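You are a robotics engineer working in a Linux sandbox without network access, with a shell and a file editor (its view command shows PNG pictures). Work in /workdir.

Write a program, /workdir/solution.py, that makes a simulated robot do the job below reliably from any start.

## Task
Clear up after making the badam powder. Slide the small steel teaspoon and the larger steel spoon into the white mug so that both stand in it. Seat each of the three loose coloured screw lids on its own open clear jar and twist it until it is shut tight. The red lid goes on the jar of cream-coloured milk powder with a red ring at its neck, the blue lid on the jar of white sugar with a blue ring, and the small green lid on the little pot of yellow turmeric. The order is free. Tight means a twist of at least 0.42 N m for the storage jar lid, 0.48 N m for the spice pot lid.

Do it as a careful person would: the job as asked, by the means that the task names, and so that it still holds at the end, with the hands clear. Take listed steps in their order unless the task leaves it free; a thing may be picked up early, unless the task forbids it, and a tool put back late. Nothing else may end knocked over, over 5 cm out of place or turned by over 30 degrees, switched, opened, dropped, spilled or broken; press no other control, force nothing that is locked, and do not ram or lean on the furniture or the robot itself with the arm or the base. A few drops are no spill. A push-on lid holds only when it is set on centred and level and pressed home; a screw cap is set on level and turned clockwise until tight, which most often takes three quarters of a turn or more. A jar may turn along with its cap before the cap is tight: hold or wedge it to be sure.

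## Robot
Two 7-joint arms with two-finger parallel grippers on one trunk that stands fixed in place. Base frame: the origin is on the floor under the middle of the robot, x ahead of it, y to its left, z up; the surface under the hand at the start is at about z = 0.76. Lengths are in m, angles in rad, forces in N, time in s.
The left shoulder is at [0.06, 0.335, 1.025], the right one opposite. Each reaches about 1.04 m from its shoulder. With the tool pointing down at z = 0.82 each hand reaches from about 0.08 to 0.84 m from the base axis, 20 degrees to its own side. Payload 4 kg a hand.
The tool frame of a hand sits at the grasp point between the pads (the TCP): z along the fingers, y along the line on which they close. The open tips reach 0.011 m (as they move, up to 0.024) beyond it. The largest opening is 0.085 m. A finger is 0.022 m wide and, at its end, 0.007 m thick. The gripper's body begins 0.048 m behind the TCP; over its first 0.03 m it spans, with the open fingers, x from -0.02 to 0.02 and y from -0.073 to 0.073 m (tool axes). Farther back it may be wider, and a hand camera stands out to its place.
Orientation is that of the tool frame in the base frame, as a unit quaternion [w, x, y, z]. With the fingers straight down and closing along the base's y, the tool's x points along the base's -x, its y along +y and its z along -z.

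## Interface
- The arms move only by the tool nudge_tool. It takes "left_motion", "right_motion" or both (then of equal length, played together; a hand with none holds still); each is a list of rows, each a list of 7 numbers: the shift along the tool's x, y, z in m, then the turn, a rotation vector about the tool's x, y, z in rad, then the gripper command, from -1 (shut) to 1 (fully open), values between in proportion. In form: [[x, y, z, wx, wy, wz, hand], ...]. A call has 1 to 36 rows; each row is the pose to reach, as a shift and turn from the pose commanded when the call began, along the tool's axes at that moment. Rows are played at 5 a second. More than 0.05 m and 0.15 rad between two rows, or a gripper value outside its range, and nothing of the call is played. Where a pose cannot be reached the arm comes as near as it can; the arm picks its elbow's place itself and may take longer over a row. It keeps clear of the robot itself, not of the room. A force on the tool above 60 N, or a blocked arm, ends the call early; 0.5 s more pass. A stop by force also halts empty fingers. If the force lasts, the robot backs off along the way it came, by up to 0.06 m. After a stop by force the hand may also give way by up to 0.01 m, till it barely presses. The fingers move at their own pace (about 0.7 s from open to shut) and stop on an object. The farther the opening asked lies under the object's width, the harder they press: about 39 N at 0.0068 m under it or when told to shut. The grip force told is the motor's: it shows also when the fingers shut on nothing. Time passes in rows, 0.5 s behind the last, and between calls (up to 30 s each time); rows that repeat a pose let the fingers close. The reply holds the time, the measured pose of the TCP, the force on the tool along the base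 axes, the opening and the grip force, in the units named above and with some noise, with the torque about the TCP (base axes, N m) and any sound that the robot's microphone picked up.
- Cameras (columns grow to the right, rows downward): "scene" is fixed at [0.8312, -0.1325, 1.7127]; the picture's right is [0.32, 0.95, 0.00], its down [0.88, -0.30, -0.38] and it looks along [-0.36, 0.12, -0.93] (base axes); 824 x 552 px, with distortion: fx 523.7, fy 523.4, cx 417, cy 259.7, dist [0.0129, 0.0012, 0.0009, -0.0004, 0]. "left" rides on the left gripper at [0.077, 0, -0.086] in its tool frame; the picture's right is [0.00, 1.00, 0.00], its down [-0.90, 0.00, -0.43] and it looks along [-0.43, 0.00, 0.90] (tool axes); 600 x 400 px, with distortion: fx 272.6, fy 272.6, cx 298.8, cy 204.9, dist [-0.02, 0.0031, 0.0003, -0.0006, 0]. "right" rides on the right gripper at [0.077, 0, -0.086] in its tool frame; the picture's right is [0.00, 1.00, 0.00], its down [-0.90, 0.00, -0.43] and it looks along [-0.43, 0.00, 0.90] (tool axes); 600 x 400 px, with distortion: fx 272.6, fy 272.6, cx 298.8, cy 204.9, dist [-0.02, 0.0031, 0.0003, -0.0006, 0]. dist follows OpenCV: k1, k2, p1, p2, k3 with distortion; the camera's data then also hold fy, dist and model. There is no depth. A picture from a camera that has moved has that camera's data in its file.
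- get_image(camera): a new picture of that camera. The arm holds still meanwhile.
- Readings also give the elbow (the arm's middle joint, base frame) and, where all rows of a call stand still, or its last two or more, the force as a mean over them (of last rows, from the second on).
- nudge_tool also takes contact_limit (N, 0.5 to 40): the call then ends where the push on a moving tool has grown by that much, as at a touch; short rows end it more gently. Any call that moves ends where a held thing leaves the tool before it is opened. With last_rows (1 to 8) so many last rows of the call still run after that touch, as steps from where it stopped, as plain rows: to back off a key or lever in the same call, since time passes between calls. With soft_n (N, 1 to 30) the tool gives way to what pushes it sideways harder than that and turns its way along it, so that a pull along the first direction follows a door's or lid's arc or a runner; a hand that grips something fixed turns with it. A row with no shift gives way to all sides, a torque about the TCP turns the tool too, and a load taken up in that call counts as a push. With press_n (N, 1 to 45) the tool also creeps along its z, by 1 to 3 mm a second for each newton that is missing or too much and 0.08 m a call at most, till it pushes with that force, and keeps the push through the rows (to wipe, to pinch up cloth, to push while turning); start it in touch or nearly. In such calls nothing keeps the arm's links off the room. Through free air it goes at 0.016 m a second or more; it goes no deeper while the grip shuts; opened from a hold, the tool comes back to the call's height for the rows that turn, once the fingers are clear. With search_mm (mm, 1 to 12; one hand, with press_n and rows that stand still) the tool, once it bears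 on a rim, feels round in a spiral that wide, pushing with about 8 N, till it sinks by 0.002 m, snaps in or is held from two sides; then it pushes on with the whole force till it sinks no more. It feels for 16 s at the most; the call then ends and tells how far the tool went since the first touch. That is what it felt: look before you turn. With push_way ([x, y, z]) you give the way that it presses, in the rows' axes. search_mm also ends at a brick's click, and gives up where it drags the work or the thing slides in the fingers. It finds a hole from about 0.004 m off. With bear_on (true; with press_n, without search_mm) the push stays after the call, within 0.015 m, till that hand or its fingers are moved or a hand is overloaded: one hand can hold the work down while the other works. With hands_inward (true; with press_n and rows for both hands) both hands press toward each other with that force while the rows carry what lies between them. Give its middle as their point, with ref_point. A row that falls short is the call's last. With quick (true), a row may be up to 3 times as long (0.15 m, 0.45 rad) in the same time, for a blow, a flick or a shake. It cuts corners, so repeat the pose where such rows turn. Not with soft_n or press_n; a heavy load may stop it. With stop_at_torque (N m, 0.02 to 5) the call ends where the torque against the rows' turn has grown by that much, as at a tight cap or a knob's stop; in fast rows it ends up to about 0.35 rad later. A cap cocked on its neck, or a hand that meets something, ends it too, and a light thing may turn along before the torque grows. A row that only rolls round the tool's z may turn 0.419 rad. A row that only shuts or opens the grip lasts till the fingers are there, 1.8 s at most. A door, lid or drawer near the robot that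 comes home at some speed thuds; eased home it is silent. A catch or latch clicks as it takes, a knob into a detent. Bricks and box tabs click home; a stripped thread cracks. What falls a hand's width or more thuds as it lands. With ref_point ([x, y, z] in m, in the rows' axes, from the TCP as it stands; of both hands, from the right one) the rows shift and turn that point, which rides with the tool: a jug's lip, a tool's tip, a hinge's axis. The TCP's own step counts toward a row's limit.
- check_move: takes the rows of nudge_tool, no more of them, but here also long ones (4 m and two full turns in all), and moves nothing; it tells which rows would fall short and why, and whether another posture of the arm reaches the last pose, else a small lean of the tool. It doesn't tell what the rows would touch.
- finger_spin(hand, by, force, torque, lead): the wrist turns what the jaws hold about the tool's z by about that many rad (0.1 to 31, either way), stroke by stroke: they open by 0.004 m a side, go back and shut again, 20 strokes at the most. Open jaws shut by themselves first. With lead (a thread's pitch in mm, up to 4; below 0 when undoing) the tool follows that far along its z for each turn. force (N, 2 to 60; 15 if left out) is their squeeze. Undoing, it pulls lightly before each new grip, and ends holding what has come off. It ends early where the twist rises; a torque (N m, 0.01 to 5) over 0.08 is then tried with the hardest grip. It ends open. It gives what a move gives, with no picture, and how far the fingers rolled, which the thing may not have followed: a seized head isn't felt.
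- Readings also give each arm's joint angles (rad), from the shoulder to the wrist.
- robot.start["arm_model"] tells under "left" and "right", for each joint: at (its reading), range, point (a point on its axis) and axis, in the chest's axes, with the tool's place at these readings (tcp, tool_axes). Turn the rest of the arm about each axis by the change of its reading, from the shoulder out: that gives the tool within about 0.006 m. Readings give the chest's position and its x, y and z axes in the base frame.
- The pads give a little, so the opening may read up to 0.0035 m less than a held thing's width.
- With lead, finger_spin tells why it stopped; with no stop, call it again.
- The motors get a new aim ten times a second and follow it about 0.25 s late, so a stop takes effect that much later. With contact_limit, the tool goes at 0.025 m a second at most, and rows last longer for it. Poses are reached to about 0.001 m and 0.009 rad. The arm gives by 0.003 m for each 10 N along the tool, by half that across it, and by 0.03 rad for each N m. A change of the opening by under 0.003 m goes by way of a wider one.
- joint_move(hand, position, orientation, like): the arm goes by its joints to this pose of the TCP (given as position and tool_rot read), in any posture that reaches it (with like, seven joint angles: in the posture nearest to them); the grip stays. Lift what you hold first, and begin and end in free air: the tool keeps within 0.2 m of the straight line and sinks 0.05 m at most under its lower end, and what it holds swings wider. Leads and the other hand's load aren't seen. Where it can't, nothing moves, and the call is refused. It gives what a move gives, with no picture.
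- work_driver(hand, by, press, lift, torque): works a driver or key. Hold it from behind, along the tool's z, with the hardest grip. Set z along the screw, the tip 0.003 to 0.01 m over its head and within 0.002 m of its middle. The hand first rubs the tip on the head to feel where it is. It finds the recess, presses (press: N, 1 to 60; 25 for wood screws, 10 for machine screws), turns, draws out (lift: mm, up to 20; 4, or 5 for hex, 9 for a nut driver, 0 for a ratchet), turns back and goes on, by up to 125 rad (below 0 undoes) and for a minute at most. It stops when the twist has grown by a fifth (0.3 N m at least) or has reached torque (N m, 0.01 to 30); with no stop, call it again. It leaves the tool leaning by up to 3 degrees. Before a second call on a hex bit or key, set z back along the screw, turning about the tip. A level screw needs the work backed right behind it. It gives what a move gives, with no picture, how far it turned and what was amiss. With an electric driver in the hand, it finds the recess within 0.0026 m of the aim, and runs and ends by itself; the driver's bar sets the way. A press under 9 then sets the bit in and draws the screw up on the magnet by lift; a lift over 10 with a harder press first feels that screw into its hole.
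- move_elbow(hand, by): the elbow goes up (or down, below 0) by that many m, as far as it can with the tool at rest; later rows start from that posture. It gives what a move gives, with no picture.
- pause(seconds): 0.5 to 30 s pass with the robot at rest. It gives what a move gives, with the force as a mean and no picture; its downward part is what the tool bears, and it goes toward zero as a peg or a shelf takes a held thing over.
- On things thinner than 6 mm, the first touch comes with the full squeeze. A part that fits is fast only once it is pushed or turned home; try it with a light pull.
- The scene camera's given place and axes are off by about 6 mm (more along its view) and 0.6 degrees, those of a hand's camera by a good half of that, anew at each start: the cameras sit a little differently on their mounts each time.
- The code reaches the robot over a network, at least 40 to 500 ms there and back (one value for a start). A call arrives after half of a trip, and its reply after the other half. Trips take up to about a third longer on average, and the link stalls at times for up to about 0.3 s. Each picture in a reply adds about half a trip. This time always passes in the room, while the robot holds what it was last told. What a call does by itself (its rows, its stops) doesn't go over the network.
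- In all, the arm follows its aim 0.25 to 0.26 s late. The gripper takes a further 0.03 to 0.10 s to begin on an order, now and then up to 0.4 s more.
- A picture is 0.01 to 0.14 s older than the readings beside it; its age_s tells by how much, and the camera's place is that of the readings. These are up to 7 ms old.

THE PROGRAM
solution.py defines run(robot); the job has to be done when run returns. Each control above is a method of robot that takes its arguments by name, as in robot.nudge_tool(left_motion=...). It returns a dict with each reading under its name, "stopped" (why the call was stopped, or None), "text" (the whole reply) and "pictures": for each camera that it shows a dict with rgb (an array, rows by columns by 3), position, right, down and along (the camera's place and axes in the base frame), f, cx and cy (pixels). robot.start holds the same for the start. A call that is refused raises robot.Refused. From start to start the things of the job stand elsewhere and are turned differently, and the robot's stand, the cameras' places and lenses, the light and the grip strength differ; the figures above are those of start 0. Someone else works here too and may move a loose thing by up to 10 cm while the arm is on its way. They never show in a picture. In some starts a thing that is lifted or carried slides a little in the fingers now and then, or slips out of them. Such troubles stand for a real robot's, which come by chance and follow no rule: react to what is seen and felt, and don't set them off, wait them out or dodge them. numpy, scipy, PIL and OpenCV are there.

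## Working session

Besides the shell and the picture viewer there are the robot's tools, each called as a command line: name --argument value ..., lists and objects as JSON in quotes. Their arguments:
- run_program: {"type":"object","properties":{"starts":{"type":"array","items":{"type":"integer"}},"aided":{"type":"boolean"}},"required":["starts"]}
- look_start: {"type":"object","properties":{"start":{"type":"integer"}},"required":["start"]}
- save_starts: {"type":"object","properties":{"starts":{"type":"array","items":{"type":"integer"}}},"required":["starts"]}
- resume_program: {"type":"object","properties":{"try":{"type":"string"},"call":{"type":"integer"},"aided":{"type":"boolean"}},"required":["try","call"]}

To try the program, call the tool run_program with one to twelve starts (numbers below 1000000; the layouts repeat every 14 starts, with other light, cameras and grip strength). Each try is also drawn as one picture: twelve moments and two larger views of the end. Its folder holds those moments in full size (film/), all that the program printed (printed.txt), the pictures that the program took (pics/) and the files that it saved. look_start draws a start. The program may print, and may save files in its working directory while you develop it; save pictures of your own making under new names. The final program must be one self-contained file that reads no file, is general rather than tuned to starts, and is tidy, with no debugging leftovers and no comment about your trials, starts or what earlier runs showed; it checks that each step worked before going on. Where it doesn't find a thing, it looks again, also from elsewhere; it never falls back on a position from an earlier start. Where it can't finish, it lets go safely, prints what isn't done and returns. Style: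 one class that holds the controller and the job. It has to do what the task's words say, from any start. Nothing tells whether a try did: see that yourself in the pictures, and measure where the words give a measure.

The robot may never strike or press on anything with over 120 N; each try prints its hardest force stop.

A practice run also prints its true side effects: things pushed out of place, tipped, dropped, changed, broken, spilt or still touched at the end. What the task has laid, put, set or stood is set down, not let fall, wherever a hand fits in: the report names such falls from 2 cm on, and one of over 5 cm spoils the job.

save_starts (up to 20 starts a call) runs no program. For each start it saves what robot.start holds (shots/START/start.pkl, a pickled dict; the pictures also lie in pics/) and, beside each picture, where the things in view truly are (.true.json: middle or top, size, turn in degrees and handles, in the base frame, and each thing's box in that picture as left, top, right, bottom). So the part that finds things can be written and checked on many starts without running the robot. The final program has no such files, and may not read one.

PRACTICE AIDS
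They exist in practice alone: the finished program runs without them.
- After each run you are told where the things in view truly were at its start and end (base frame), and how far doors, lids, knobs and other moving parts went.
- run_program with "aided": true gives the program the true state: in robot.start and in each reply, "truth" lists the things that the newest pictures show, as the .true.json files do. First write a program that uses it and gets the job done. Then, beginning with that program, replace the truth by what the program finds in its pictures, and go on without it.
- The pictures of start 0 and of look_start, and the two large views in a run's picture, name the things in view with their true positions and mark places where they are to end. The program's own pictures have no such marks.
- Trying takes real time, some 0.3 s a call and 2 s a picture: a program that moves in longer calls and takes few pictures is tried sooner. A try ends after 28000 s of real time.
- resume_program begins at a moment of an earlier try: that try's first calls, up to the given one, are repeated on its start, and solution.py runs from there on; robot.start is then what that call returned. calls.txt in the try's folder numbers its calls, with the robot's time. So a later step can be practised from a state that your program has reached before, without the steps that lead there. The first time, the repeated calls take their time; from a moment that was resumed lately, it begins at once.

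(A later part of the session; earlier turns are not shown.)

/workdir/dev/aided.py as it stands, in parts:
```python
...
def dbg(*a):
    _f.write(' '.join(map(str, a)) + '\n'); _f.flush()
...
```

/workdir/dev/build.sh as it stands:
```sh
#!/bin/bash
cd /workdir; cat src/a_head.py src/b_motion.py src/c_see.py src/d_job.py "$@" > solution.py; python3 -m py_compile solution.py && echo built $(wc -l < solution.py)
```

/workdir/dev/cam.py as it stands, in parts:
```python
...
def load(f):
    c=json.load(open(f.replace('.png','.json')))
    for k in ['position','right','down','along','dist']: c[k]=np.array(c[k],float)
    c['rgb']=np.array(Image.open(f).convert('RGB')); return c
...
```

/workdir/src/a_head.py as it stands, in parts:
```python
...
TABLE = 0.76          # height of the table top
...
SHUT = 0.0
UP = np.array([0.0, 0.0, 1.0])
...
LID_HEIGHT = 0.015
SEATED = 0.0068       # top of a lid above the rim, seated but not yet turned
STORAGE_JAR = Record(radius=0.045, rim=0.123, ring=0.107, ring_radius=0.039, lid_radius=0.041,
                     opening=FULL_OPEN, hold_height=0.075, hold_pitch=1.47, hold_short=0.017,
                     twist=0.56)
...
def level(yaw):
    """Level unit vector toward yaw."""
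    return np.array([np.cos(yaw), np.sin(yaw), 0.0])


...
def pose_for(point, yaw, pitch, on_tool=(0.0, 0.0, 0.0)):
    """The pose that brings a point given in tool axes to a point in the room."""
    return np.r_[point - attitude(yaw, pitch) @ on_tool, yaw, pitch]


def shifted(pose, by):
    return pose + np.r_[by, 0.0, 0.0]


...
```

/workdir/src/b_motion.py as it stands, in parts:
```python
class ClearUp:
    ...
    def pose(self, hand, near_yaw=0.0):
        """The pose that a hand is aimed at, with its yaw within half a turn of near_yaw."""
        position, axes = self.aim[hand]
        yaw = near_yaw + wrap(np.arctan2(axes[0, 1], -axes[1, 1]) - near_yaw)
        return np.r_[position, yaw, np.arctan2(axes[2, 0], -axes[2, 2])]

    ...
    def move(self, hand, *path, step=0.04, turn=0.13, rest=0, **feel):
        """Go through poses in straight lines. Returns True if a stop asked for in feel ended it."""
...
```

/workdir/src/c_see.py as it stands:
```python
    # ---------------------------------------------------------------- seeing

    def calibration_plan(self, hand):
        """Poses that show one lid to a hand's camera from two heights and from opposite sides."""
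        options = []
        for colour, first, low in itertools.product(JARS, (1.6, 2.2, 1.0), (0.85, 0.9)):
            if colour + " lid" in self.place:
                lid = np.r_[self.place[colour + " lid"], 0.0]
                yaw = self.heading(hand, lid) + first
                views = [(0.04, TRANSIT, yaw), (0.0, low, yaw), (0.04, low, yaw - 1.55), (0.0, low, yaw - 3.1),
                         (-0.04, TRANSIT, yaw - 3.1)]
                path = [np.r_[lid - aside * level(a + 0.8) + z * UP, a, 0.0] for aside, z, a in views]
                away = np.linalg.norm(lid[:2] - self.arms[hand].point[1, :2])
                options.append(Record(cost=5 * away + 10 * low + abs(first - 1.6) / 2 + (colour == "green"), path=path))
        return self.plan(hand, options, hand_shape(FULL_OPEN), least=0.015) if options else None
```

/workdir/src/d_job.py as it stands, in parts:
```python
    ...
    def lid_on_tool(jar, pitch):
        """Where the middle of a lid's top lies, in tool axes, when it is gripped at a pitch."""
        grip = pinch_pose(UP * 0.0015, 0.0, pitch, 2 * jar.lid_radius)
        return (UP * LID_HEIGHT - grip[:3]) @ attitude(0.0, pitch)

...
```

resume_program --try "013_start0" --call 127 --aided true

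```text
start 0: the program ran to its end; ended at 258 s after 28 calls; force stops 0; side effects: sugar jar is still touched; sugar jar/cap is still touched; picture: runs/014_start0/film.png
truly, at the start (base frame, m): teaspoon middle [0.587, -0.018, 0.767], turned -85.0 degrees; mug top [0.878, 0.071, 0.767], turned 170.0 degrees; spoon middle [0.484, 0.117, 0.769], turned -168.0 degrees; storage jar middle [0.67, 0.0, 0.821], turned -90.0 degrees; storage jar middle [0.68, 0.2, 0.821], turned -90.0 degrees; spice pot middle [0.645, -0.185, 0.804], turned 155.0 degrees; storage jar lid middle [0.5, -0.12, 0.767], turned -90.0 degrees; spice pot lid middle [0.55, -0.27, 0.767], turned -90.0 degrees; storage jar lid middle [0.53, 0.3, 0.767], turned -90.0 degrees; big grinder jar lid middle [0.721, -0.346, 0.78], turned -70.0 degrees; mug middle [0.86, 0.074, 0.807], turned 170.0 degrees
truly, at the end (base frame, m): teaspoon middle [0.587, -0.018, 0.767], turned -85.0 degrees; mug top [0.878, 0.071, 0.767], turned 170.0 degrees; spoon middle [0.484, 0.117, 0.769], turned -168.0 degrees; storage jar middle [0.675, 0.003, 0.821], turned -94.0 degrees; storage jar middle [0.692, 0.214, 0.822], turned -90.0 degrees; spice pot middle [0.645, -0.185, 0.804], turned 155.0 degrees; storage jar lid middle [0.691, 0.213, 0.883], turned -89.0 degrees; storage jar lid middle [0.675, 0.003, 0.879], turned 7.0 degrees; mug middle [0.86, 0.074, 0.807], turned 170.0 degrees; almond bowl middle [0.915, 0.37, 0.783], turned -90.0 degrees; cashew bowl middle [0.875, 0.49, 0.78], turned -90.0 degrees; cardamom bowl middle [1.025, 0.365, 0.774], turned -90.0 degrees; pistachio bowl middle [0.99, 0.47, 0.777], turned -90.0 degrees; kitchen scale tare button middle [0.684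, 0.645, 0.779], slid to -0.0 (shut 0.0, open 0.002)
truly, parts that move: kitchen scale tare button slides from 0 (shut) to 2 (open) mm: -0 at the start, -0 to -0 on the way, -0 at the end; dial turns from 0 (shut) to 355 (open) degrees: 0 at the start, 0 to 0 on the way, 0 at the end
```

```bash
cd /workdir; cut -c1-260 runs/014_start0/dbg.txt | grep -v "^\[[0-9]*\].*nudge r.*[0-9]  | blue lid XXX"
```

```text
['stopped', 'text', 'clock', 'left_position', 'left_tool_rot', 'left_wrist_force', 'left_wrist_torque', 'left_opening', 'left_grasp_force', 'left_joint angles', 'left_elbow', 'right_position', 'right_tool_rot', 'right_wrist_force', 'right_wrist_torque', 'right
[1] 218.6 nudge r p=[0.653  0.1713 0.8348] y=0.80 pi=1.47 F=[0.2, -0.4, -0.1] T=[0.01, -0.02, 0.05] o=0.0855 g=0.1  | blue lid [0.681, 0.2, 0.882] y-90.0 t0 | blue jar [0.681, 0.2, 0.821] y-90.0 t0
[2] 220.3 nudge r p=[0.6657 0.1837 0.8366] y=0.80 pi=1.48 F=[-0.2, -1.1, 0.9] T=[-0.01, 0.0, 0.02] o=0.0855 g=0.2 {'contact_limit': 3} | blue lid [0.681, 0.2, 0.882] y-90.0 t0 | blue jar [0.681, 0.2, 0.822] y-90.0 t0 STOP  as was asked; the commanded pose now 
   yaw 0.8 rel 135.83662361046586 short 0.02235251693467392 side 0.00038077117159604425
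[3] 221.5 nudge r p=[0.652  0.1719 0.8346] y=0.80 pi=1.48 F=[-0.7, -0.1, 0.1] T=[-0.02, -0.02, 0.02] o=0.0855 g=0.1  | blue lid [0.681, 0.2, 0.882] y-90.0 t0 | blue jar [0.681, 0.2, 0.822] y-90.0 t0
[4] 222.7 nudge r p=[0.6558 0.1683 0.8355] y=0.93 pi=1.47 F=[0.7, 0.5, -0.1] T=[0.05, -0.01, 0.03] o=0.0855 g=0.1  | blue lid [0.682, 0.2, 0.882] y-90.0 t0 | blue jar [0.682, 0.2, 0.822] y-90.0 t0
[5] 224.6 nudge r p=[0.6708 0.1869 0.8346] y=0.93 pi=1.47 F=[-0.7, -0.1, 0.1] T=[0.01, -0.03, 0.06] o=0.0856 g=0.3 {'contact_limit': 3} | blue lid [0.682, 0.202, 0.882] y-90.0 t0 | blue jar [0.682, 0.202, 0.821] y-90.0 t0 STOP  as was asked; the commanded pose
   yaw 0.93 rel 143.28507494716655 short 0.018800201708962835 side 4.9149794639819115e-05
[6] 225.8 nudge r p=[0.6567 0.168  0.8346] y=0.93 pi=1.47 F=[-0.3, 0.4, -0.2] T=[-0.02, 0.04, -0.01] o=0.0851 g=0.0  | blue lid [0.682, 0.202, 0.882] y-90.0 t0 | blue jar [0.682, 0.202, 0.821] y-90.0 t0
[7] 227.0 nudge r p=[0.6628 0.1676 0.8343] y=1.06 pi=1.47 F=[-0.7, 1.2, -0.1] T=[-0.03, -0.01, -0.03] o=0.0851 g=0.0  | blue lid [0.682, 0.202, 0.882] y-90.0 t0 | blue jar [0.682, 0.202, 0.821] y-90.0 t0
[8] 228.9 nudge r p=[0.6741 0.1881 0.8342] y=1.06 pi=1.47 F=[0.1, -1.0, 0.3] T=[0.01, 0.0, -0.03] o=0.0855 g=0.4 {'contact_limit': 3} | blue lid [0.683, 0.204, 0.882] y-90.0 t0 | blue jar [0.683, 0.204, 0.822] y-90.0 t0 STOP  as was asked; the commanded pose n
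   yaw 1.06 rel 150.73352628386726 short 0.018221413697843983 side 9.102308711992039e-06
[9] 230.1 nudge r p=[0.6632 0.1673 0.8345] y=1.06 pi=1.47 F=[0.2, -0.2, -0.2] T=[0.04, 0.0, -0.01] o=0.0852 g=0.1  | blue lid [0.683, 0.204, 0.882] y-90.0 t0 | blue jar [0.683, 0.204, 0.822] y-90.0 t0
[10] 231.8 nudge r p=[0.6512 0.18   0.8352] y=0.67 pi=1.47 F=[-0.3, 0.3, -0.1] T=[-0.03, 0.02, -0.03] o=0.0852 g=0.2  | blue lid [0.683, 0.204, 0.882] y-90.0 t0 | blue jar [0.683, 0.204, 0.822] y-90.0 t0
[11] 233.5 nudge r p=[0.6686 0.1921 0.8347] y=0.67 pi=1.47 F=[-1.3, -0.6, 0.8] T=[0.01, -0.03, -0.01] o=0.0857 g=0.3 {'contact_limit': 3} | blue lid [0.684, 0.204, 0.882] y-90.0 t0 | blue jar [0.684, 0.204, 0.822] y-90.0 t0 STOP  as was asked; the commanded po
   yaw 0.67 rel 128.38817227376515 short 0.019460586900300197 side -0.00023570637638096467
[12] 234.7 nudge r p=[0.6518 0.1794 0.8356] y=0.67 pi=1.47 F=[-0.6, 0.1, -1.0] T=[0.01, 0.01, -0.01] o=0.0857 g=0.1  | blue lid [0.684, 0.204, 0.882] y-90.0 t0 | blue jar [0.684, 0.204, 0.821] y-90.0 t0
[13] 235.9 nudge r p=[0.6506 0.1842 0.8355] y=0.55 pi=1.47 F=[-0.3, 0.6, 0.1] T=[0.0, -0.01, 0.06] o=0.0857 g=0.1  | blue lid [0.684, 0.204, 0.882] y-90.0 t0 | blue jar [0.684, 0.204, 0.822] y-90.0 t0
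[14] 237.7 nudge r p=[0.6698 0.1955 0.8359] y=0.55 pi=1.47 F=[-0.6, 0.8, 0.2] T=[0.0, 0.0, 0.04] o=0.0854 g=0.0 {'contact_limit': 3} | blue lid [0.685, 0.205, 0.882] y-90.0 t0 | blue jar [0.685, 0.205, 0.822] y-91.0 t0 STOP  as was asked; the commanded pose no
   yaw 0.54 rel 121.93972093706446 short 0.01792146387743478 side 0.00033336539982894113
[15] 238.9 nudge r p=[0.6506 0.1836 0.8356] y=0.54 pi=1.46 F=[-0.3, 0.1, -0.2] T=[0.02, -0.01, 0.02] o=0.0852 g=0.1  | blue lid [0.685, 0.205, 0.882] y-90.0 t0 | blue jar [0.685, 0.205, 0.821] y-91.0 t0
[16] 240.1 nudge r p=[0.6478 0.1887 0.8353] y=0.41 pi=1.46 F=[-0.5, -0.4, 0.2] T=[0.01, -0.01, 0.0] o=0.0852 g=0.0  | blue lid [0.685, 0.205, 0.882] y-90.0 t0 | blue jar [0.685, 0.205, 0.822] y-91.0 t0
[17] 241.9 nudge r p=[0.6685 0.1977 0.8348] y=0.41 pi=1.47 F=[-2.5, 1.0, 0.1] T=[-0.05, -0.05, 0.04] o=0.0854 g=0.1 {'contact_limit': 3} | blue lid [0.686, 0.205, 0.882] y-90.0 t0 | blue jar [0.686, 0.205, 0.822] y-91.0 t0 STOP  as was asked; the commanded pos
   yaw 0.41 rel 114.49126960036375 short 0.018959462493576943 side -0.0002806812331662089
[18] 243.1 nudge r p=[0.6484 0.1874 0.8362] y=0.41 pi=1.47 F=[0.1, 0.6, -0.5] T=[0.02, 0.01, -0.01] o=0.0852 g=0.0  | blue lid [0.685, 0.205, 0.882] y-90.0 t0 | blue jar [0.685, 0.205, 0.821] y-90.0 t0
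[19] 244.9 nudge r p=[0.6557 0.1752 0.8357] y=0.79 pi=1.47 F=[-0.3, 0.9, -0.1] T=[0.01, -0.03, 0.04] o=0.0852 g=0.1  | blue lid [0.685, 0.205, 0.882] y-90.0 t0 | blue jar [0.685, 0.205, 0.822] y-90.0 t0
[20] 247.9 nudge r p=[0.6664 0.187  0.8359] y=0.79 pi=1.47 F=[0.9, -0.1, -0.3] T=[0.01, -0.02, -0.02] o=0.0852 g=0.0  | blue lid [0.685, 0.205, 0.882] y-90.0 t0 | blue jar [0.685, 0.205, 0.821] y-90.0 t0
   short 0.02587115443004872 left F [-1.0, 0.7, 0.4]
[21] 249.5 nudge r p=[0.6694 0.1893 0.8364] y=0.79 pi=1.47 F=[1.0, -1.3, -0.1] T=[0.03, 0.03, -0.03] o=0.0852 g=0.1  | blue lid [0.685, 0.206, 0.882] y-90.0 t0 | blue jar [0.685, 0.206, 0.822] y-90.0 t0
   short 0.022848471383837846 left F [-0.7, 1.7, 0.0]
[22] 251.0 nudge r p=[0.6702 0.1905 0.8368] y=0.79 pi=1.47 F=[-1.5, -2.8, 1.1] T=[0.03, 0.0, -0.07] o=0.0854 g=0.4  | blue lid [0.686, 0.207, 0.882] y-90.0 t0 | blue jar [0.686, 0.207, 0.822] y-90.0 t0
   short 0.022844341507527354 left F [1.2, 2.8, -1.1]
[23] 252.6 nudge r p=[0.6719 0.1929 0.8365] y=0.79 pi=1.48 F=[-4.1, -5.5, 2.5] T=[0.07, -0.04, -0.02] o=0.0854 g=0.3  | blue lid [0.687, 0.209, 0.882] y-89.0 t1 | blue jar [0.688, 0.209, 0.822] y-90.0 t1
   short 0.022766411083971608 left F [2.4, 4.0, -1.2]
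[24] 254.2 nudge r p=[0.6725 0.1943 0.8368] y=0.79 pi=1.48 F=[-4.2, -6.0, 2.2] T=[0.11, -0.07, -0.02] o=0.0854 g=0.3  | blue lid [0.688, 0.21, 0.882] y-89.0 t1 | blue jar [0.689, 0.21, 0.822] y-90.0 t1
   short 0.0227581513313507 left F [4.1, 6.2, -1.0]
[25] 255.8 nudge r p=[0.674  0.1958 0.8367] y=0.79 pi=1.48 F=[-6.0, -7.6, 3.0] T=[0.09, -0.07, 0.04] o=0.0854 g=0.7  | blue lid [0.689, 0.212, 0.883] y-89.0 t1 | blue jar [0.69, 0.212, 0.822] y-90.0 t1
   short 0.02276847602212684 left F [6.5, 6.6, -0.9]
[26] 257.4 nudge r p=[0.6757 0.1978 0.8367] y=0.79 pi=1.48 F=[-9.0, -8.9, 2.6] T=[0.12, -0.14, 0.06] o=0.0854 g=0.1  | blue lid [0.691, 0.213, 0.883] y-89.0 t1 | blue jar [0.692, 0.214, 0.822] y-90.0 t1
   short 0.022977488034931045 left F [8.6, 8.9, -1.8]
[27] picture right x
[28] picture left x
```

```bash
cd /workdir; cat > dev/x2.py <<'E'

class X(Aided):
    def __init__(self, robot):
        if 'arm_model' not in robot.start:
            robot.start['arm_model'] = pickle.load(open('/workdir/shots/0/start.pkl','rb'))['arm_model']
        super().__init__(robot)
def run(robot):
    b = X(robot); b.focus = ['blue lid', 'blue jar']
    b.opening['left'] = SHUT
    h = 'left'; b.load[h] = 1
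    on = b.lid_on_tool(STORAGE_JAR, 0)
    for off, w in (((2, 0), 5), ((0, 3), 5), ((-3, -2), 5), ((3, 3), 6), ((-1.5, 1), 5), ((0, -2), 5)):
        b.move(h, b.pose(h))
        c = np.r_[np.array(b.true['blue jar']['centre'][:2]) + np.array(off) / 1000, TABLE + 0.123 + SEATED]
        dbg('--- off', off)
        P = pose_for(c, 1.13, 0, on)
        b.move(h, shifted(P, UP * 0.014), step=0.01, rest=2)
        b.move(h, shifted(P, -UP * 0.005), contact_limit=2)
        try:
            b.move(h, b.pose(h), press_n=8, search_mm=w)
        except RuntimeError as e: dbg(e)
        dbg(b.state['text'][:500].replace('\n', ' | '))
        b.move(h, shifted(b.pose(h), UP * 0.02), step=0.006)
E
dev/build.sh dev/aided.py dev/x2.py
```

```text
built 867
```

resume_program --try "013_start0" --call 115 --aided true

```text
start 0: the program ran to its end; ended at 330 s after 30 calls; force stops 0; side effects: sugar jar was pushed out of place; sugar jar/cap is still touched; picture: runs/015_start0/film.png
truly, at the start (base frame, m): teaspoon middle [0.587, -0.018, 0.767], turned -85.0 degrees; mug top [0.878, 0.071, 0.767], turned 170.0 degrees; spoon middle [0.484, 0.117, 0.769], turned -168.0 degrees; storage jar middle [0.67, 0.0, 0.821], turned -90.0 degrees; storage jar middle [0.68, 0.2, 0.821], turned -90.0 degrees; spice pot middle [0.645, -0.185, 0.804], turned 155.0 degrees; storage jar lid middle [0.5, -0.12, 0.767], turned -90.0 degrees; spice pot lid middle [0.55, -0.27, 0.767], turned -90.0 degrees; storage jar lid middle [0.53, 0.3, 0.767], turned -90.0 degrees; big grinder jar lid middle [0.721, -0.346, 0.78], turned -70.0 degrees; mug middle [0.86, 0.074, 0.807], turned 170.0 degrees
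truly, at the end (base frame, m): teaspoon middle [0.587, -0.018, 0.767], turned -85.0 degrees; mug top [0.878, 0.071, 0.767], turned 170.0 degrees; spoon middle [0.484, 0.117, 0.769], turned -168.0 degrees; storage jar middle [0.675, 0.003, 0.821], turned -94.0 degrees; storage jar middle [0.695, 0.196, 0.837], turned -87.0 degrees; spice pot middle [0.645, -0.185, 0.804], turned 155.0 degrees; storage jar lid middle [0.695, 0.196, 0.898], turned -90.0 degrees; storage jar lid middle [0.675, 0.003, 0.879], turned 7.0 degrees; mug middle [0.86, 0.074, 0.807], turned 170.0 degrees; almond bowl middle [0.915, 0.37, 0.783], turned -90.0 degrees; cashew bowl middle [0.875, 0.49, 0.78], turned -90.0 degrees; cardamom bowl middle [1.025, 0.365, 0.774], turned -90.0 degrees; spice pot lid middle [0.55, -0.27, 0.767], turned -90.0 degrees; pistachio bowl middle [0.99, 0.47, 0.777], turned -90.0 degrees
truly, parts that move: kitchen scale tare button slides from 0 (shut) to 2 (open) mm: -0 at the start, -0 to -0 on the way, -0 at the end; dial turns from 0 (shut) to 355 (open) degrees: 0 at the start, 0 to 0 on the way, 0 at the end
```

```bash
cd /workdir; cut -c1-330 runs/015_start0/dbg.txt
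```

```text
[1] 199.9 nudge l p=[0.6822 0.2016 0.9134] y=1.13 pi=0.00 F=[0.6, 0.8, -0.9] T=[0.0, 0.0, -0.03] o=0.0795 g=39.0  | blue lid [0.682, 0.201, 0.907] y-90.0 t0 in[-1.  0.  6.] | blue jar [0.68, 0.2, 0.821] y-90.0 t0
--- off (2, 0)
[2] 201.3 nudge l p=[0.6811 0.2006 0.9024] y=1.13 pi=0.00 F=[-0.4, -0.1, 0.7] T=[-0.02, 0.05, 0.02] o=0.0795 g=39.0  | blue lid [0.681, 0.201, 0.896] y-90.0 t0 in[ 0. -0.  6.] | blue jar [0.68, 0.2, 0.821] y-90.0 t0
[3] 202.4 nudge l p=[0.6818 0.1992 0.8969] y=1.13 pi=0.00 F=[-0.3, -0.2, 1.1] T=[0.0, 0.04, -0.01] o=0.0795 g=38.5 {'contact_limit': 2} | blue lid [0.682, 0.199, 0.89] y-90.0 t0 in[-0.  0.  7.] | blue jar [0.68, 0.2, 0.821] y-90.0 t0 STOP  as was asked; the commanded pose now lies on the row's line, as far along as the tool got
[4] 219.6 nudge l p=[0.6873 0.2031 0.8971] y=1.14 pi=0.00 F=[0.4, -0.6, 6.3] T=[-0.02, 0.2, -0.01] o=0.0795 g=38.6 {'press_n': 8} | blue lid [0.687, 0.203, 0.89] y-89.0 t0 in[-0. -0.  7.] | blue jar [0.685, 0.204, 0.822] y-89.0 t1
clock: 219.6 | left_position: [0.6873, 0.2031, 0.8971] | left_tool_rot: [0.0, 0.841, 0.542, 0.0] | left_wrist_force: [0.4, -0.6, 6.3] | left_mean force: [-0.32, -0.26, 7.94] | left_wrist_torque: [-0.02, 0.2, -0.01] | left_opening: 0.0795 | left_grasp_force: 38.6 | left_joint angles: [0.211, 0.918, 0.035, 0.888, -0.03, 1.335, -1.
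[5] 221.0 nudge l p=[0.6852 0.2047 0.9112] y=1.14 pi=-0.00 F=[-0.3, 0.1, -0.5] T=[-0.01, 0.0, -0.01] o=0.0795 g=38.2  | blue lid [0.685, 0.205, 0.904] y-89.0 t0 in[ 0. -0.  7.] | blue jar [0.685, 0.203, 0.821] y-89.0 t0
[6] 221.8 nudge l p=[0.6854 0.2046 0.9111] y=1.14 pi=0.00 F=[-0.1, 0.7, -0.2] T=[-0.02, -0.03, 0.0] o=0.0795 g=38.6  | blue lid [0.686, 0.205, 0.904] y-89.0 t0 in[1. 0. 7.] | blue jar [0.685, 0.203, 0.821] y-89.0 t0
--- off (0, 3)
[7] 223.2 nudge l p=[0.6844 0.207  0.897 ] y=1.14 pi=-0.00 F=[-0.6, -0.5, 2.6] T=[-0.08, -0.06, 0.02] o=0.0795 g=38.6  | blue lid [0.684, 0.207, 0.89] y-90.0 t0 in[-0. -0.  7.] | blue jar [0.685, 0.203, 0.821] y-89.0 t0
[8] 224.1 nudge l p=[0.6846 0.2072 0.8971] y=1.14 pi=0.00 F=[-0.2, 0.1, 1.1] T=[-0.01, 0.0, 0.01] o=0.0795 g=37.9 {'contact_limit': 2} | blue lid [0.684, 0.207, 0.89] y-90.0 t0 in[-0. -0.  7.] | blue jar [0.685, 0.203, 0.821] y-89.0 t0 STOP  as was asked; the commanded pose now lies on the row's line, as far along as the tool go
[9] 241.3 nudge l p=[0.6895 0.2074 0.897 ] y=1.14 pi=-0.00 F=[-1.8, 1.6, 7.5] T=[-0.22, 0.12, -0.03] o=0.0795 g=39.1 {'press_n': 8} | blue lid [0.689, 0.207, 0.89] y-89.0 t1 in[-1. -0.  7.] | blue jar [0.689, 0.207, 0.823] y-88.0 t3
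clock: 241.3 | left_position: [0.6895, 0.2074, 0.897] | left_tool_rot: [0.003, 0.842, 0.54, 0.0] | left_wrist_force: [-1.8, 1.6, 7.5] | left_mean force: [-0.36, 0.04, 7.84] | left_wrist_torque: [-0.22, 0.12, -0.03] | left_opening: 0.0795 | left_grasp_force: 39.1 | left_joint angles: [0.204, 0.918, 0.044, 0.888, -0.04, 1.33, -1.3
[10] 242.7 nudge l p=[0.6893 0.2081 0.9125] y=1.14 pi=-0.00 F=[0.0, 0.4, 0.4] T=[0.02, -0.02, -0.02] o=0.0795 g=38.5  | blue lid [0.689, 0.208, 0.906] y-89.0 t0 in[-0. -0.  7.] | blue jar [0.688, 0.209, 0.821] y-88.0 t0
[11] 243.5 nudge l p=[0.6893 0.2079 0.9118] y=1.14 pi=-0.00 F=[-0.3, 0.4, -1.0] T=[0.02, 0.01, -0.03] o=0.0795 g=38.5  | blue lid [0.689, 0.208, 0.905] y-89.0 t1 in[-0. -0.  7.] | blue jar [0.688, 0.209, 0.821] y-88.0 t0
--- off (-3, -2)
[12] 244.9 nudge l p=[0.6844 0.2074 0.8973] y=1.13 pi=0.00 F=[-1.1, 0.8, 0.6] T=[0.0, -0.03, -0.03] o=0.0795 g=37.9  | blue lid [0.685, 0.207, 0.891] y-90.0 t0 in[-0.  1.  6.] | blue jar [0.689, 0.209, 0.821] y-88.0 t0
[13] 245.8 nudge l p=[0.6844 0.2077 0.8973] y=1.13 pi=0.00 F=[0.0, 0.2, 0.2] T=[0.01, -0.03, -0.01] o=0.0795 g=37.9 {'contact_limit': 2} | blue lid [0.685, 0.208, 0.891] y-90.0 t0 in[1. 0. 6.] | blue jar [0.689, 0.209, 0.821] y-88.0 t0 STOP  as was asked; the commanded pose now lies on the row's line, as far along as the tool go
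[14] 263.0 nudge l p=[0.6883 0.2136 0.8975] y=1.17 pi=0.01 F=[-1.7, -0.1, 8.7] T=[0.1, -0.1, 0.05] o=0.0795 g=38.6 {'press_n': 8} | blue lid [0.688, 0.213, 0.891] y-88.0 t1 in[-1. -0.  6.] | blue jar [0.69, 0.215, 0.824] y-89.0 t4
clock: 263.0 | left_position: [0.6883, 0.2136, 0.8975] | left_tool_rot: [0.001, 0.834, 0.552, 0.007] | left_wrist_force: [-1.7, -0.1, 8.7] | left_mean force: [-0.35, -0.32, 7.93] | left_wrist_torque: [0.1, -0.1, 0.05] | left_opening: 0.0795 | left_grasp_force: 38.6 | left_joint angles: [0.211, 0.906, 0.066, 0.915, -0.045, 1.312,
[15] 264.4 nudge l p=[0.6869 0.2132 0.911 ] y=1.17 pi=0.00 F=[0.1, -0.4, -1.1] T=[0.02, 0.06, -0.02] o=0.0795 g=37.5  | blue lid [0.687, 0.213, 0.904] y-88.0 t0 in[-0.  0.  7.] | blue jar [0.687, 0.212, 0.821] y-87.0 t0
[16] 265.1 nudge l p=[0.6867 0.2133 0.9105] y=1.17 pi=0.00 F=[0.0, -0.6, 0.0] T=[-0.02, 0.01, 0.01] o=0.0795 g=38.3  | blue lid [0.686, 0.213, 0.904] y-88.0 t0 in[-1. -0.  7.] | blue jar [0.687, 0.212, 0.821] y-87.0 t0
--- off (3, 3)
[17] 266.5 nudge l p=[0.6883 0.214  0.8951] y=1.13 pi=-0.01 F=[0.1, -1.6, -0.3] T=[0.02, 0.01, 0.0] o=0.0795 g=38.8  | blue lid [0.688, 0.214, 0.889] y-90.0 t1 in[-0. -0.  6.] | blue jar [0.687, 0.212, 0.822] y-87.0 t0
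[18] 267.7 nudge l p=[0.6885 0.2144 0.889 ] y=1.13 pi=-0.01 F=[0.8, 0.3, 0.2] T=[0.06, -0.05, 0.02] o=0.0795 g=38.1 {'contact_limit': 2} | blue lid [0.688, 0.214, 0.882] y-90.0 t1 in[-0. -0.  7.] | blue jar [0.688, 0.214, 0.822] y-87.0 t1 STOP  as was asked; the commanded pose now lies on the row's line, as far along as the tool
[19] 284.9 nudge l p=[0.6942 0.2126 0.8886] y=1.13 pi=-0.00 F=[-1.1, 1.8, 8.5] T=[0.24, 0.03, 0.01] o=0.0795 g=38.8 {'press_n': 8} | blue lid [0.694, 0.212, 0.882] y-90.0 t0 in[-1.  0.  7.] | blue jar [0.694, 0.212, 0.821] y-87.0 t0
clock: 284.9 | left_position: [0.6942, 0.2126, 0.8886] | left_tool_rot: [0.0, 0.845, 0.535, -0.001] | left_wrist_force: [-1.1, 1.8, 8.5] | left_mean force: [-0.23, 0.03, 7.95] | left_wrist_torque: [0.24, 0.03, 0.01] | left_opening: 0.0795 | left_grasp_force: 38.8 | left_joint angles: [0.206, 0.939, 0.066, 0.874, -0.056, 1.33, -1
[20] 286.3 nudge l p=[0.6933 0.2106 0.9015] y=1.13 pi=-0.01 F=[-0.3, 0.0, -2.4] T=[-0.01, 0.03, 0.02] o=0.0795 g=38.1  | blue lid [0.693, 0.211, 0.895] y-90.0 t1 in[ 0. -0.  6.] | blue jar [0.693, 0.21, 0.835] y-87.0 t1
[21] 287.1 nudge l p=[0.6936 0.2105 0.9016] y=1.13 pi=-0.01 F=[-0.4, 0.2, -2.2] T=[-0.01, 0.0, -0.01] o=0.0795 g=38.7  | blue lid [0.694, 0.21, 0.895] y-90.0 t1 in[-0.  1.  7.] | blue jar [0.693, 0.21, 0.835] y-87.0 t1
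--- off (-1.5, 1)
[22] 288.2 nudge l p=[0.6902 0.2083 0.8959] y=1.13 pi=-0.01 F=[-0.5, 0.8, -2.1] T=[0.03, 0.0, -0.02] o=0.0795 g=38.3  | blue lid [0.69, 0.208, 0.889] y-90.0 t1 in[-0. -0.  7.] | blue jar [0.69, 0.208, 0.829] y-87.0 t1
[23] 289.5 nudge l p=[0.6909 0.2083 0.889 ] y=1.13 pi=-0.01 F=[0.0, 0.3, -0.8] T=[0.0, 0.03, 0.04] o=0.0795 g=38.2 {'contact_limit': 2} | blue lid [0.691, 0.208, 0.882] y-90.0 t1 in[-0.  0.  7.] | blue jar [0.69, 0.208, 0.822] y-87.0 t1 STOP  as was asked; the commanded pose now lies on the row's line, as far along as the tool g
[24] 306.6 nudge l p=[0.6954 0.2051 0.8886] y=1.13 pi=-0.00 F=[-0.1, 0.9, 6.2] T=[0.23, -0.01, -0.04] o=0.0795 g=38.3 {'press_n': 8} | blue lid [0.695, 0.205, 0.882] y-90.0 t0 in[-0. -0.  7.] | blue jar [0.695, 0.205, 0.821] y-87.0 t0
clock: 306.6 | left_position: [0.6954, 0.2051, 0.8886] | left_tool_rot: [0.002, 0.845, 0.534, -0.001] | left_wrist_force: [-0.1, 0.9, 6.2] | left_mean force: [-0.21, -0.07, 6.12] | left_wrist_torque: [0.23, -0.01, -0.04] | left_opening: 0.0795 | left_grasp_force: 38.3 | left_joint angles: [0.218, 0.946, 0.075, 0.859, -0.066, 1.3
[25] 308.0 nudge l p=[0.6938 0.2039 0.9025] y=1.13 pi=-0.01 F=[0.0, 0.3, -1.0] T=[-0.01, 0.0, 0.02] o=0.0795 g=38.4  | blue lid [0.694, 0.204, 0.896] y-90.0 t0 in[0. 0. 6.] | blue jar [0.693, 0.203, 0.836] y-87.0 t0
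[26] 308.8 nudge l p=[0.6937 0.204  0.9021] y=1.13 pi=-0.01 F=[0.3, -0.4, -1.8] T=[0.01, -0.01, 0.02] o=0.0795 g=38.3  | blue lid [0.694, 0.204, 0.896] y-90.0 t0 in[0. 0. 6.] | blue jar [0.693, 0.204, 0.835] y-87.0 t0
--- off (0, -2)
[27] 310.0 nudge l p=[0.6916 0.2007 0.8969] y=1.13 pi=-0.00 F=[0.0, -1.0, -1.9] T=[0.02, 0.01, 0.03] o=0.0795 g=38.4  | blue lid [0.692, 0.201, 0.89] y-90.0 t0 in[0. 0. 7.] | blue jar [0.691, 0.201, 0.83] y-87.0 t0
[28] 311.3 nudge l p=[0.692  0.2008 0.8888] y=1.13 pi=-0.00 F=[-1.0, 0.3, -1.4] T=[0.01, 0.01, -0.02] o=0.0795 g=38.5 {'contact_limit': 2} | blue lid [0.692, 0.201, 0.882] y-90.0 t0 in[ 0. -0.  7.] | blue jar [0.692, 0.201, 0.822] y-87.0 t0 STOP  as was asked; the commanded pose now lies on the row's line, as far along as the to
[29] 328.5 nudge l p=[0.6966 0.1984 0.8888] y=1.13 pi=-0.00 F=[0.4, 1.8, 5.4] T=[0.1, 0.14, -0.02] o=0.0795 g=38.5 {'press_n': 8} | blue lid [0.697, 0.198, 0.882] y-90.0 t0 in[-0.  1.  7.] | blue jar [0.697, 0.198, 0.822] y-87.0 t0
clock: 328.5 | left_position: [0.6966, 0.1984, 0.8888] | left_tool_rot: [0.002, 0.845, 0.535, 0.0] | left_wrist_force: [0.4, 1.8, 5.4] | left_mean force: [-0.27, 0.21, 6.05] | left_wrist_torque: [0.1, 0.14, -0.02] | left_opening: 0.0795 | left_grasp_force: 38.5 | left_joint angles: [0.232, 0.953, 0.086, 0.845, -0.073, 1.344, -1.
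[30] 329.9 nudge l p=[0.6952 0.1962 0.9044] y=1.13 pi=-0.00 F=[0.6, 0.2, -2.2] T=[-0.02, -0.03, 0.03] o=0.0795 g=38.5  | blue lid [0.695, 0.196, 0.898] y-90.0 t0 in[-0. -0.  6.] | blue jar [0.695, 0.196, 0.837] y-87.0 t0
```

```bash
cd /workdir; cat > dev/x3.py <<'E'

class X(Aided):
    def __init__(self, robot):
        if 'arm_model' not in robot.start:
            robot.start['arm_model'] = pickle.load(open('/workdir/shots/0/start.pkl','rb'))['arm_model']
        super().__init__(robot)
def run(robot):
    b = X(robot); b.focus = ['blue lid', 'blue jar']
    b.opening['left'] = SHUT
    h = 'left'; b.load[h] = 1; jar = STORAGE_JAR
    on = b.lid_on_tool(jar, 0); yaw = 1.13; u = level(yaw); v = level(yaw + np.pi / 2)
    r = jar.lid_radius - 0.0035
    hook = on + [-r, 0, LID_HEIGHT]
    th = 0.12; depth = 0.0035
    for off in ((0, 2), (2, -2), (-2, 0), (0, -3), (-2, 3), (3, 0), (0, 4), (-3, -3)):
        b.move(h, b.pose(h))
        rim = np.r_[np.array(b.true['blue jar']['centre'][:2]), TABLE + jar.rim] + (off[0] * u + off[1] * v) / 1000
        dbg('--- off', off)
        edge = rim - r * u
        A = pose_for(edge - 0.005 * u - UP * depth, yaw, th, hook)
        B = pose_for(edge + 0.003 * u - UP * depth, yaw, th, hook)
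        C = pose_for(edge + 0.003 * u - UP * depth, yaw, 0, hook)
        b.move(h, shifted(A, UP * 0.012), step=0.01, rest=1)
        b.move(h, A, step=0.003, rest=1)
        b.move(h, B, step=0.002, rest=1)
        b.move(h, C, turn=0.02, rest=1)
        b.move(h, shifted(C, UP * 0.016), step=0.004)
        if b.true['blue jar']['centre'][2] > 0.826: dbg('captured'); break
E
dev/build.sh dev/aided.py dev/x3.py
```

```text
built 872
```

resume_program --try "013_start0" --call 115 --aided true

```text
start 0: the program ran to its end; ended at 270 s after 48 calls; force stops 0; side effects: sugar jar/cap is still touched; picture: runs/016_start0/film.png
truly, at the start (base frame, m): teaspoon middle [0.587, -0.018, 0.767], turned -85.0 degrees; mug top [0.878, 0.071, 0.767], turned 170.0 degrees; spoon middle [0.484, 0.117, 0.769], turned -168.0 degrees; storage jar middle [0.67, 0.0, 0.821], turned -90.0 degrees; storage jar middle [0.68, 0.2, 0.821], turned -90.0 degrees; spice pot middle [0.645, -0.185, 0.804], turned 155.0 degrees; storage jar lid middle [0.5, -0.12, 0.767], turned -90.0 degrees; spice pot lid middle [0.55, -0.27, 0.767], turned -90.0 degrees; storage jar lid middle [0.53, 0.3, 0.767], turned -90.0 degrees; big grinder jar lid middle [0.721, -0.346, 0.78], turned -70.0 degrees; mug middle [0.86, 0.074, 0.807], turned 170.0 degrees
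truly, at the end (base frame, m): teaspoon middle [0.587, -0.018, 0.767], turned -85.0 degrees; mug top [0.878, 0.071, 0.767], turned 170.0 degrees; spoon middle [0.484, 0.117, 0.769], turned -168.0 degrees; storage jar middle [0.675, 0.003, 0.821], turned -94.0 degrees; storage jar middle [0.686, 0.224, 0.821], turned -86.0 degrees; spice pot middle [0.645, -0.185, 0.804], turned 155.0 degrees; storage jar lid middle [0.687, 0.22, 0.901], turned -90.0 degrees; storage jar lid middle [0.675, 0.003, 0.879], turned 7.0 degrees; mug middle [0.86, 0.074, 0.807], turned 170.0 degrees; almond bowl middle [0.915, 0.37, 0.783], turned -90.0 degrees; cashew bowl middle [0.875, 0.49, 0.78], turned -90.0 degrees; cardamom bowl middle [1.025, 0.365, 0.774], turned -90.0 degrees; pistachio bowl middle [0.99, 0.47, 0.777], turned -90.0 degrees; spice pot lid middle [0.55, -0.27, 0.767], turned -90.0 degrees; kitchen scale tare button middle [0.684, 0.645, 0.779], slid to -0.0 (shut 0.0, open 0.002)
truly, parts that move: kitchen scale tare button slides from 0 (shut) to 2 (open) mm: -0 at the start, -0 to -0 on the way, -0 at the end
```

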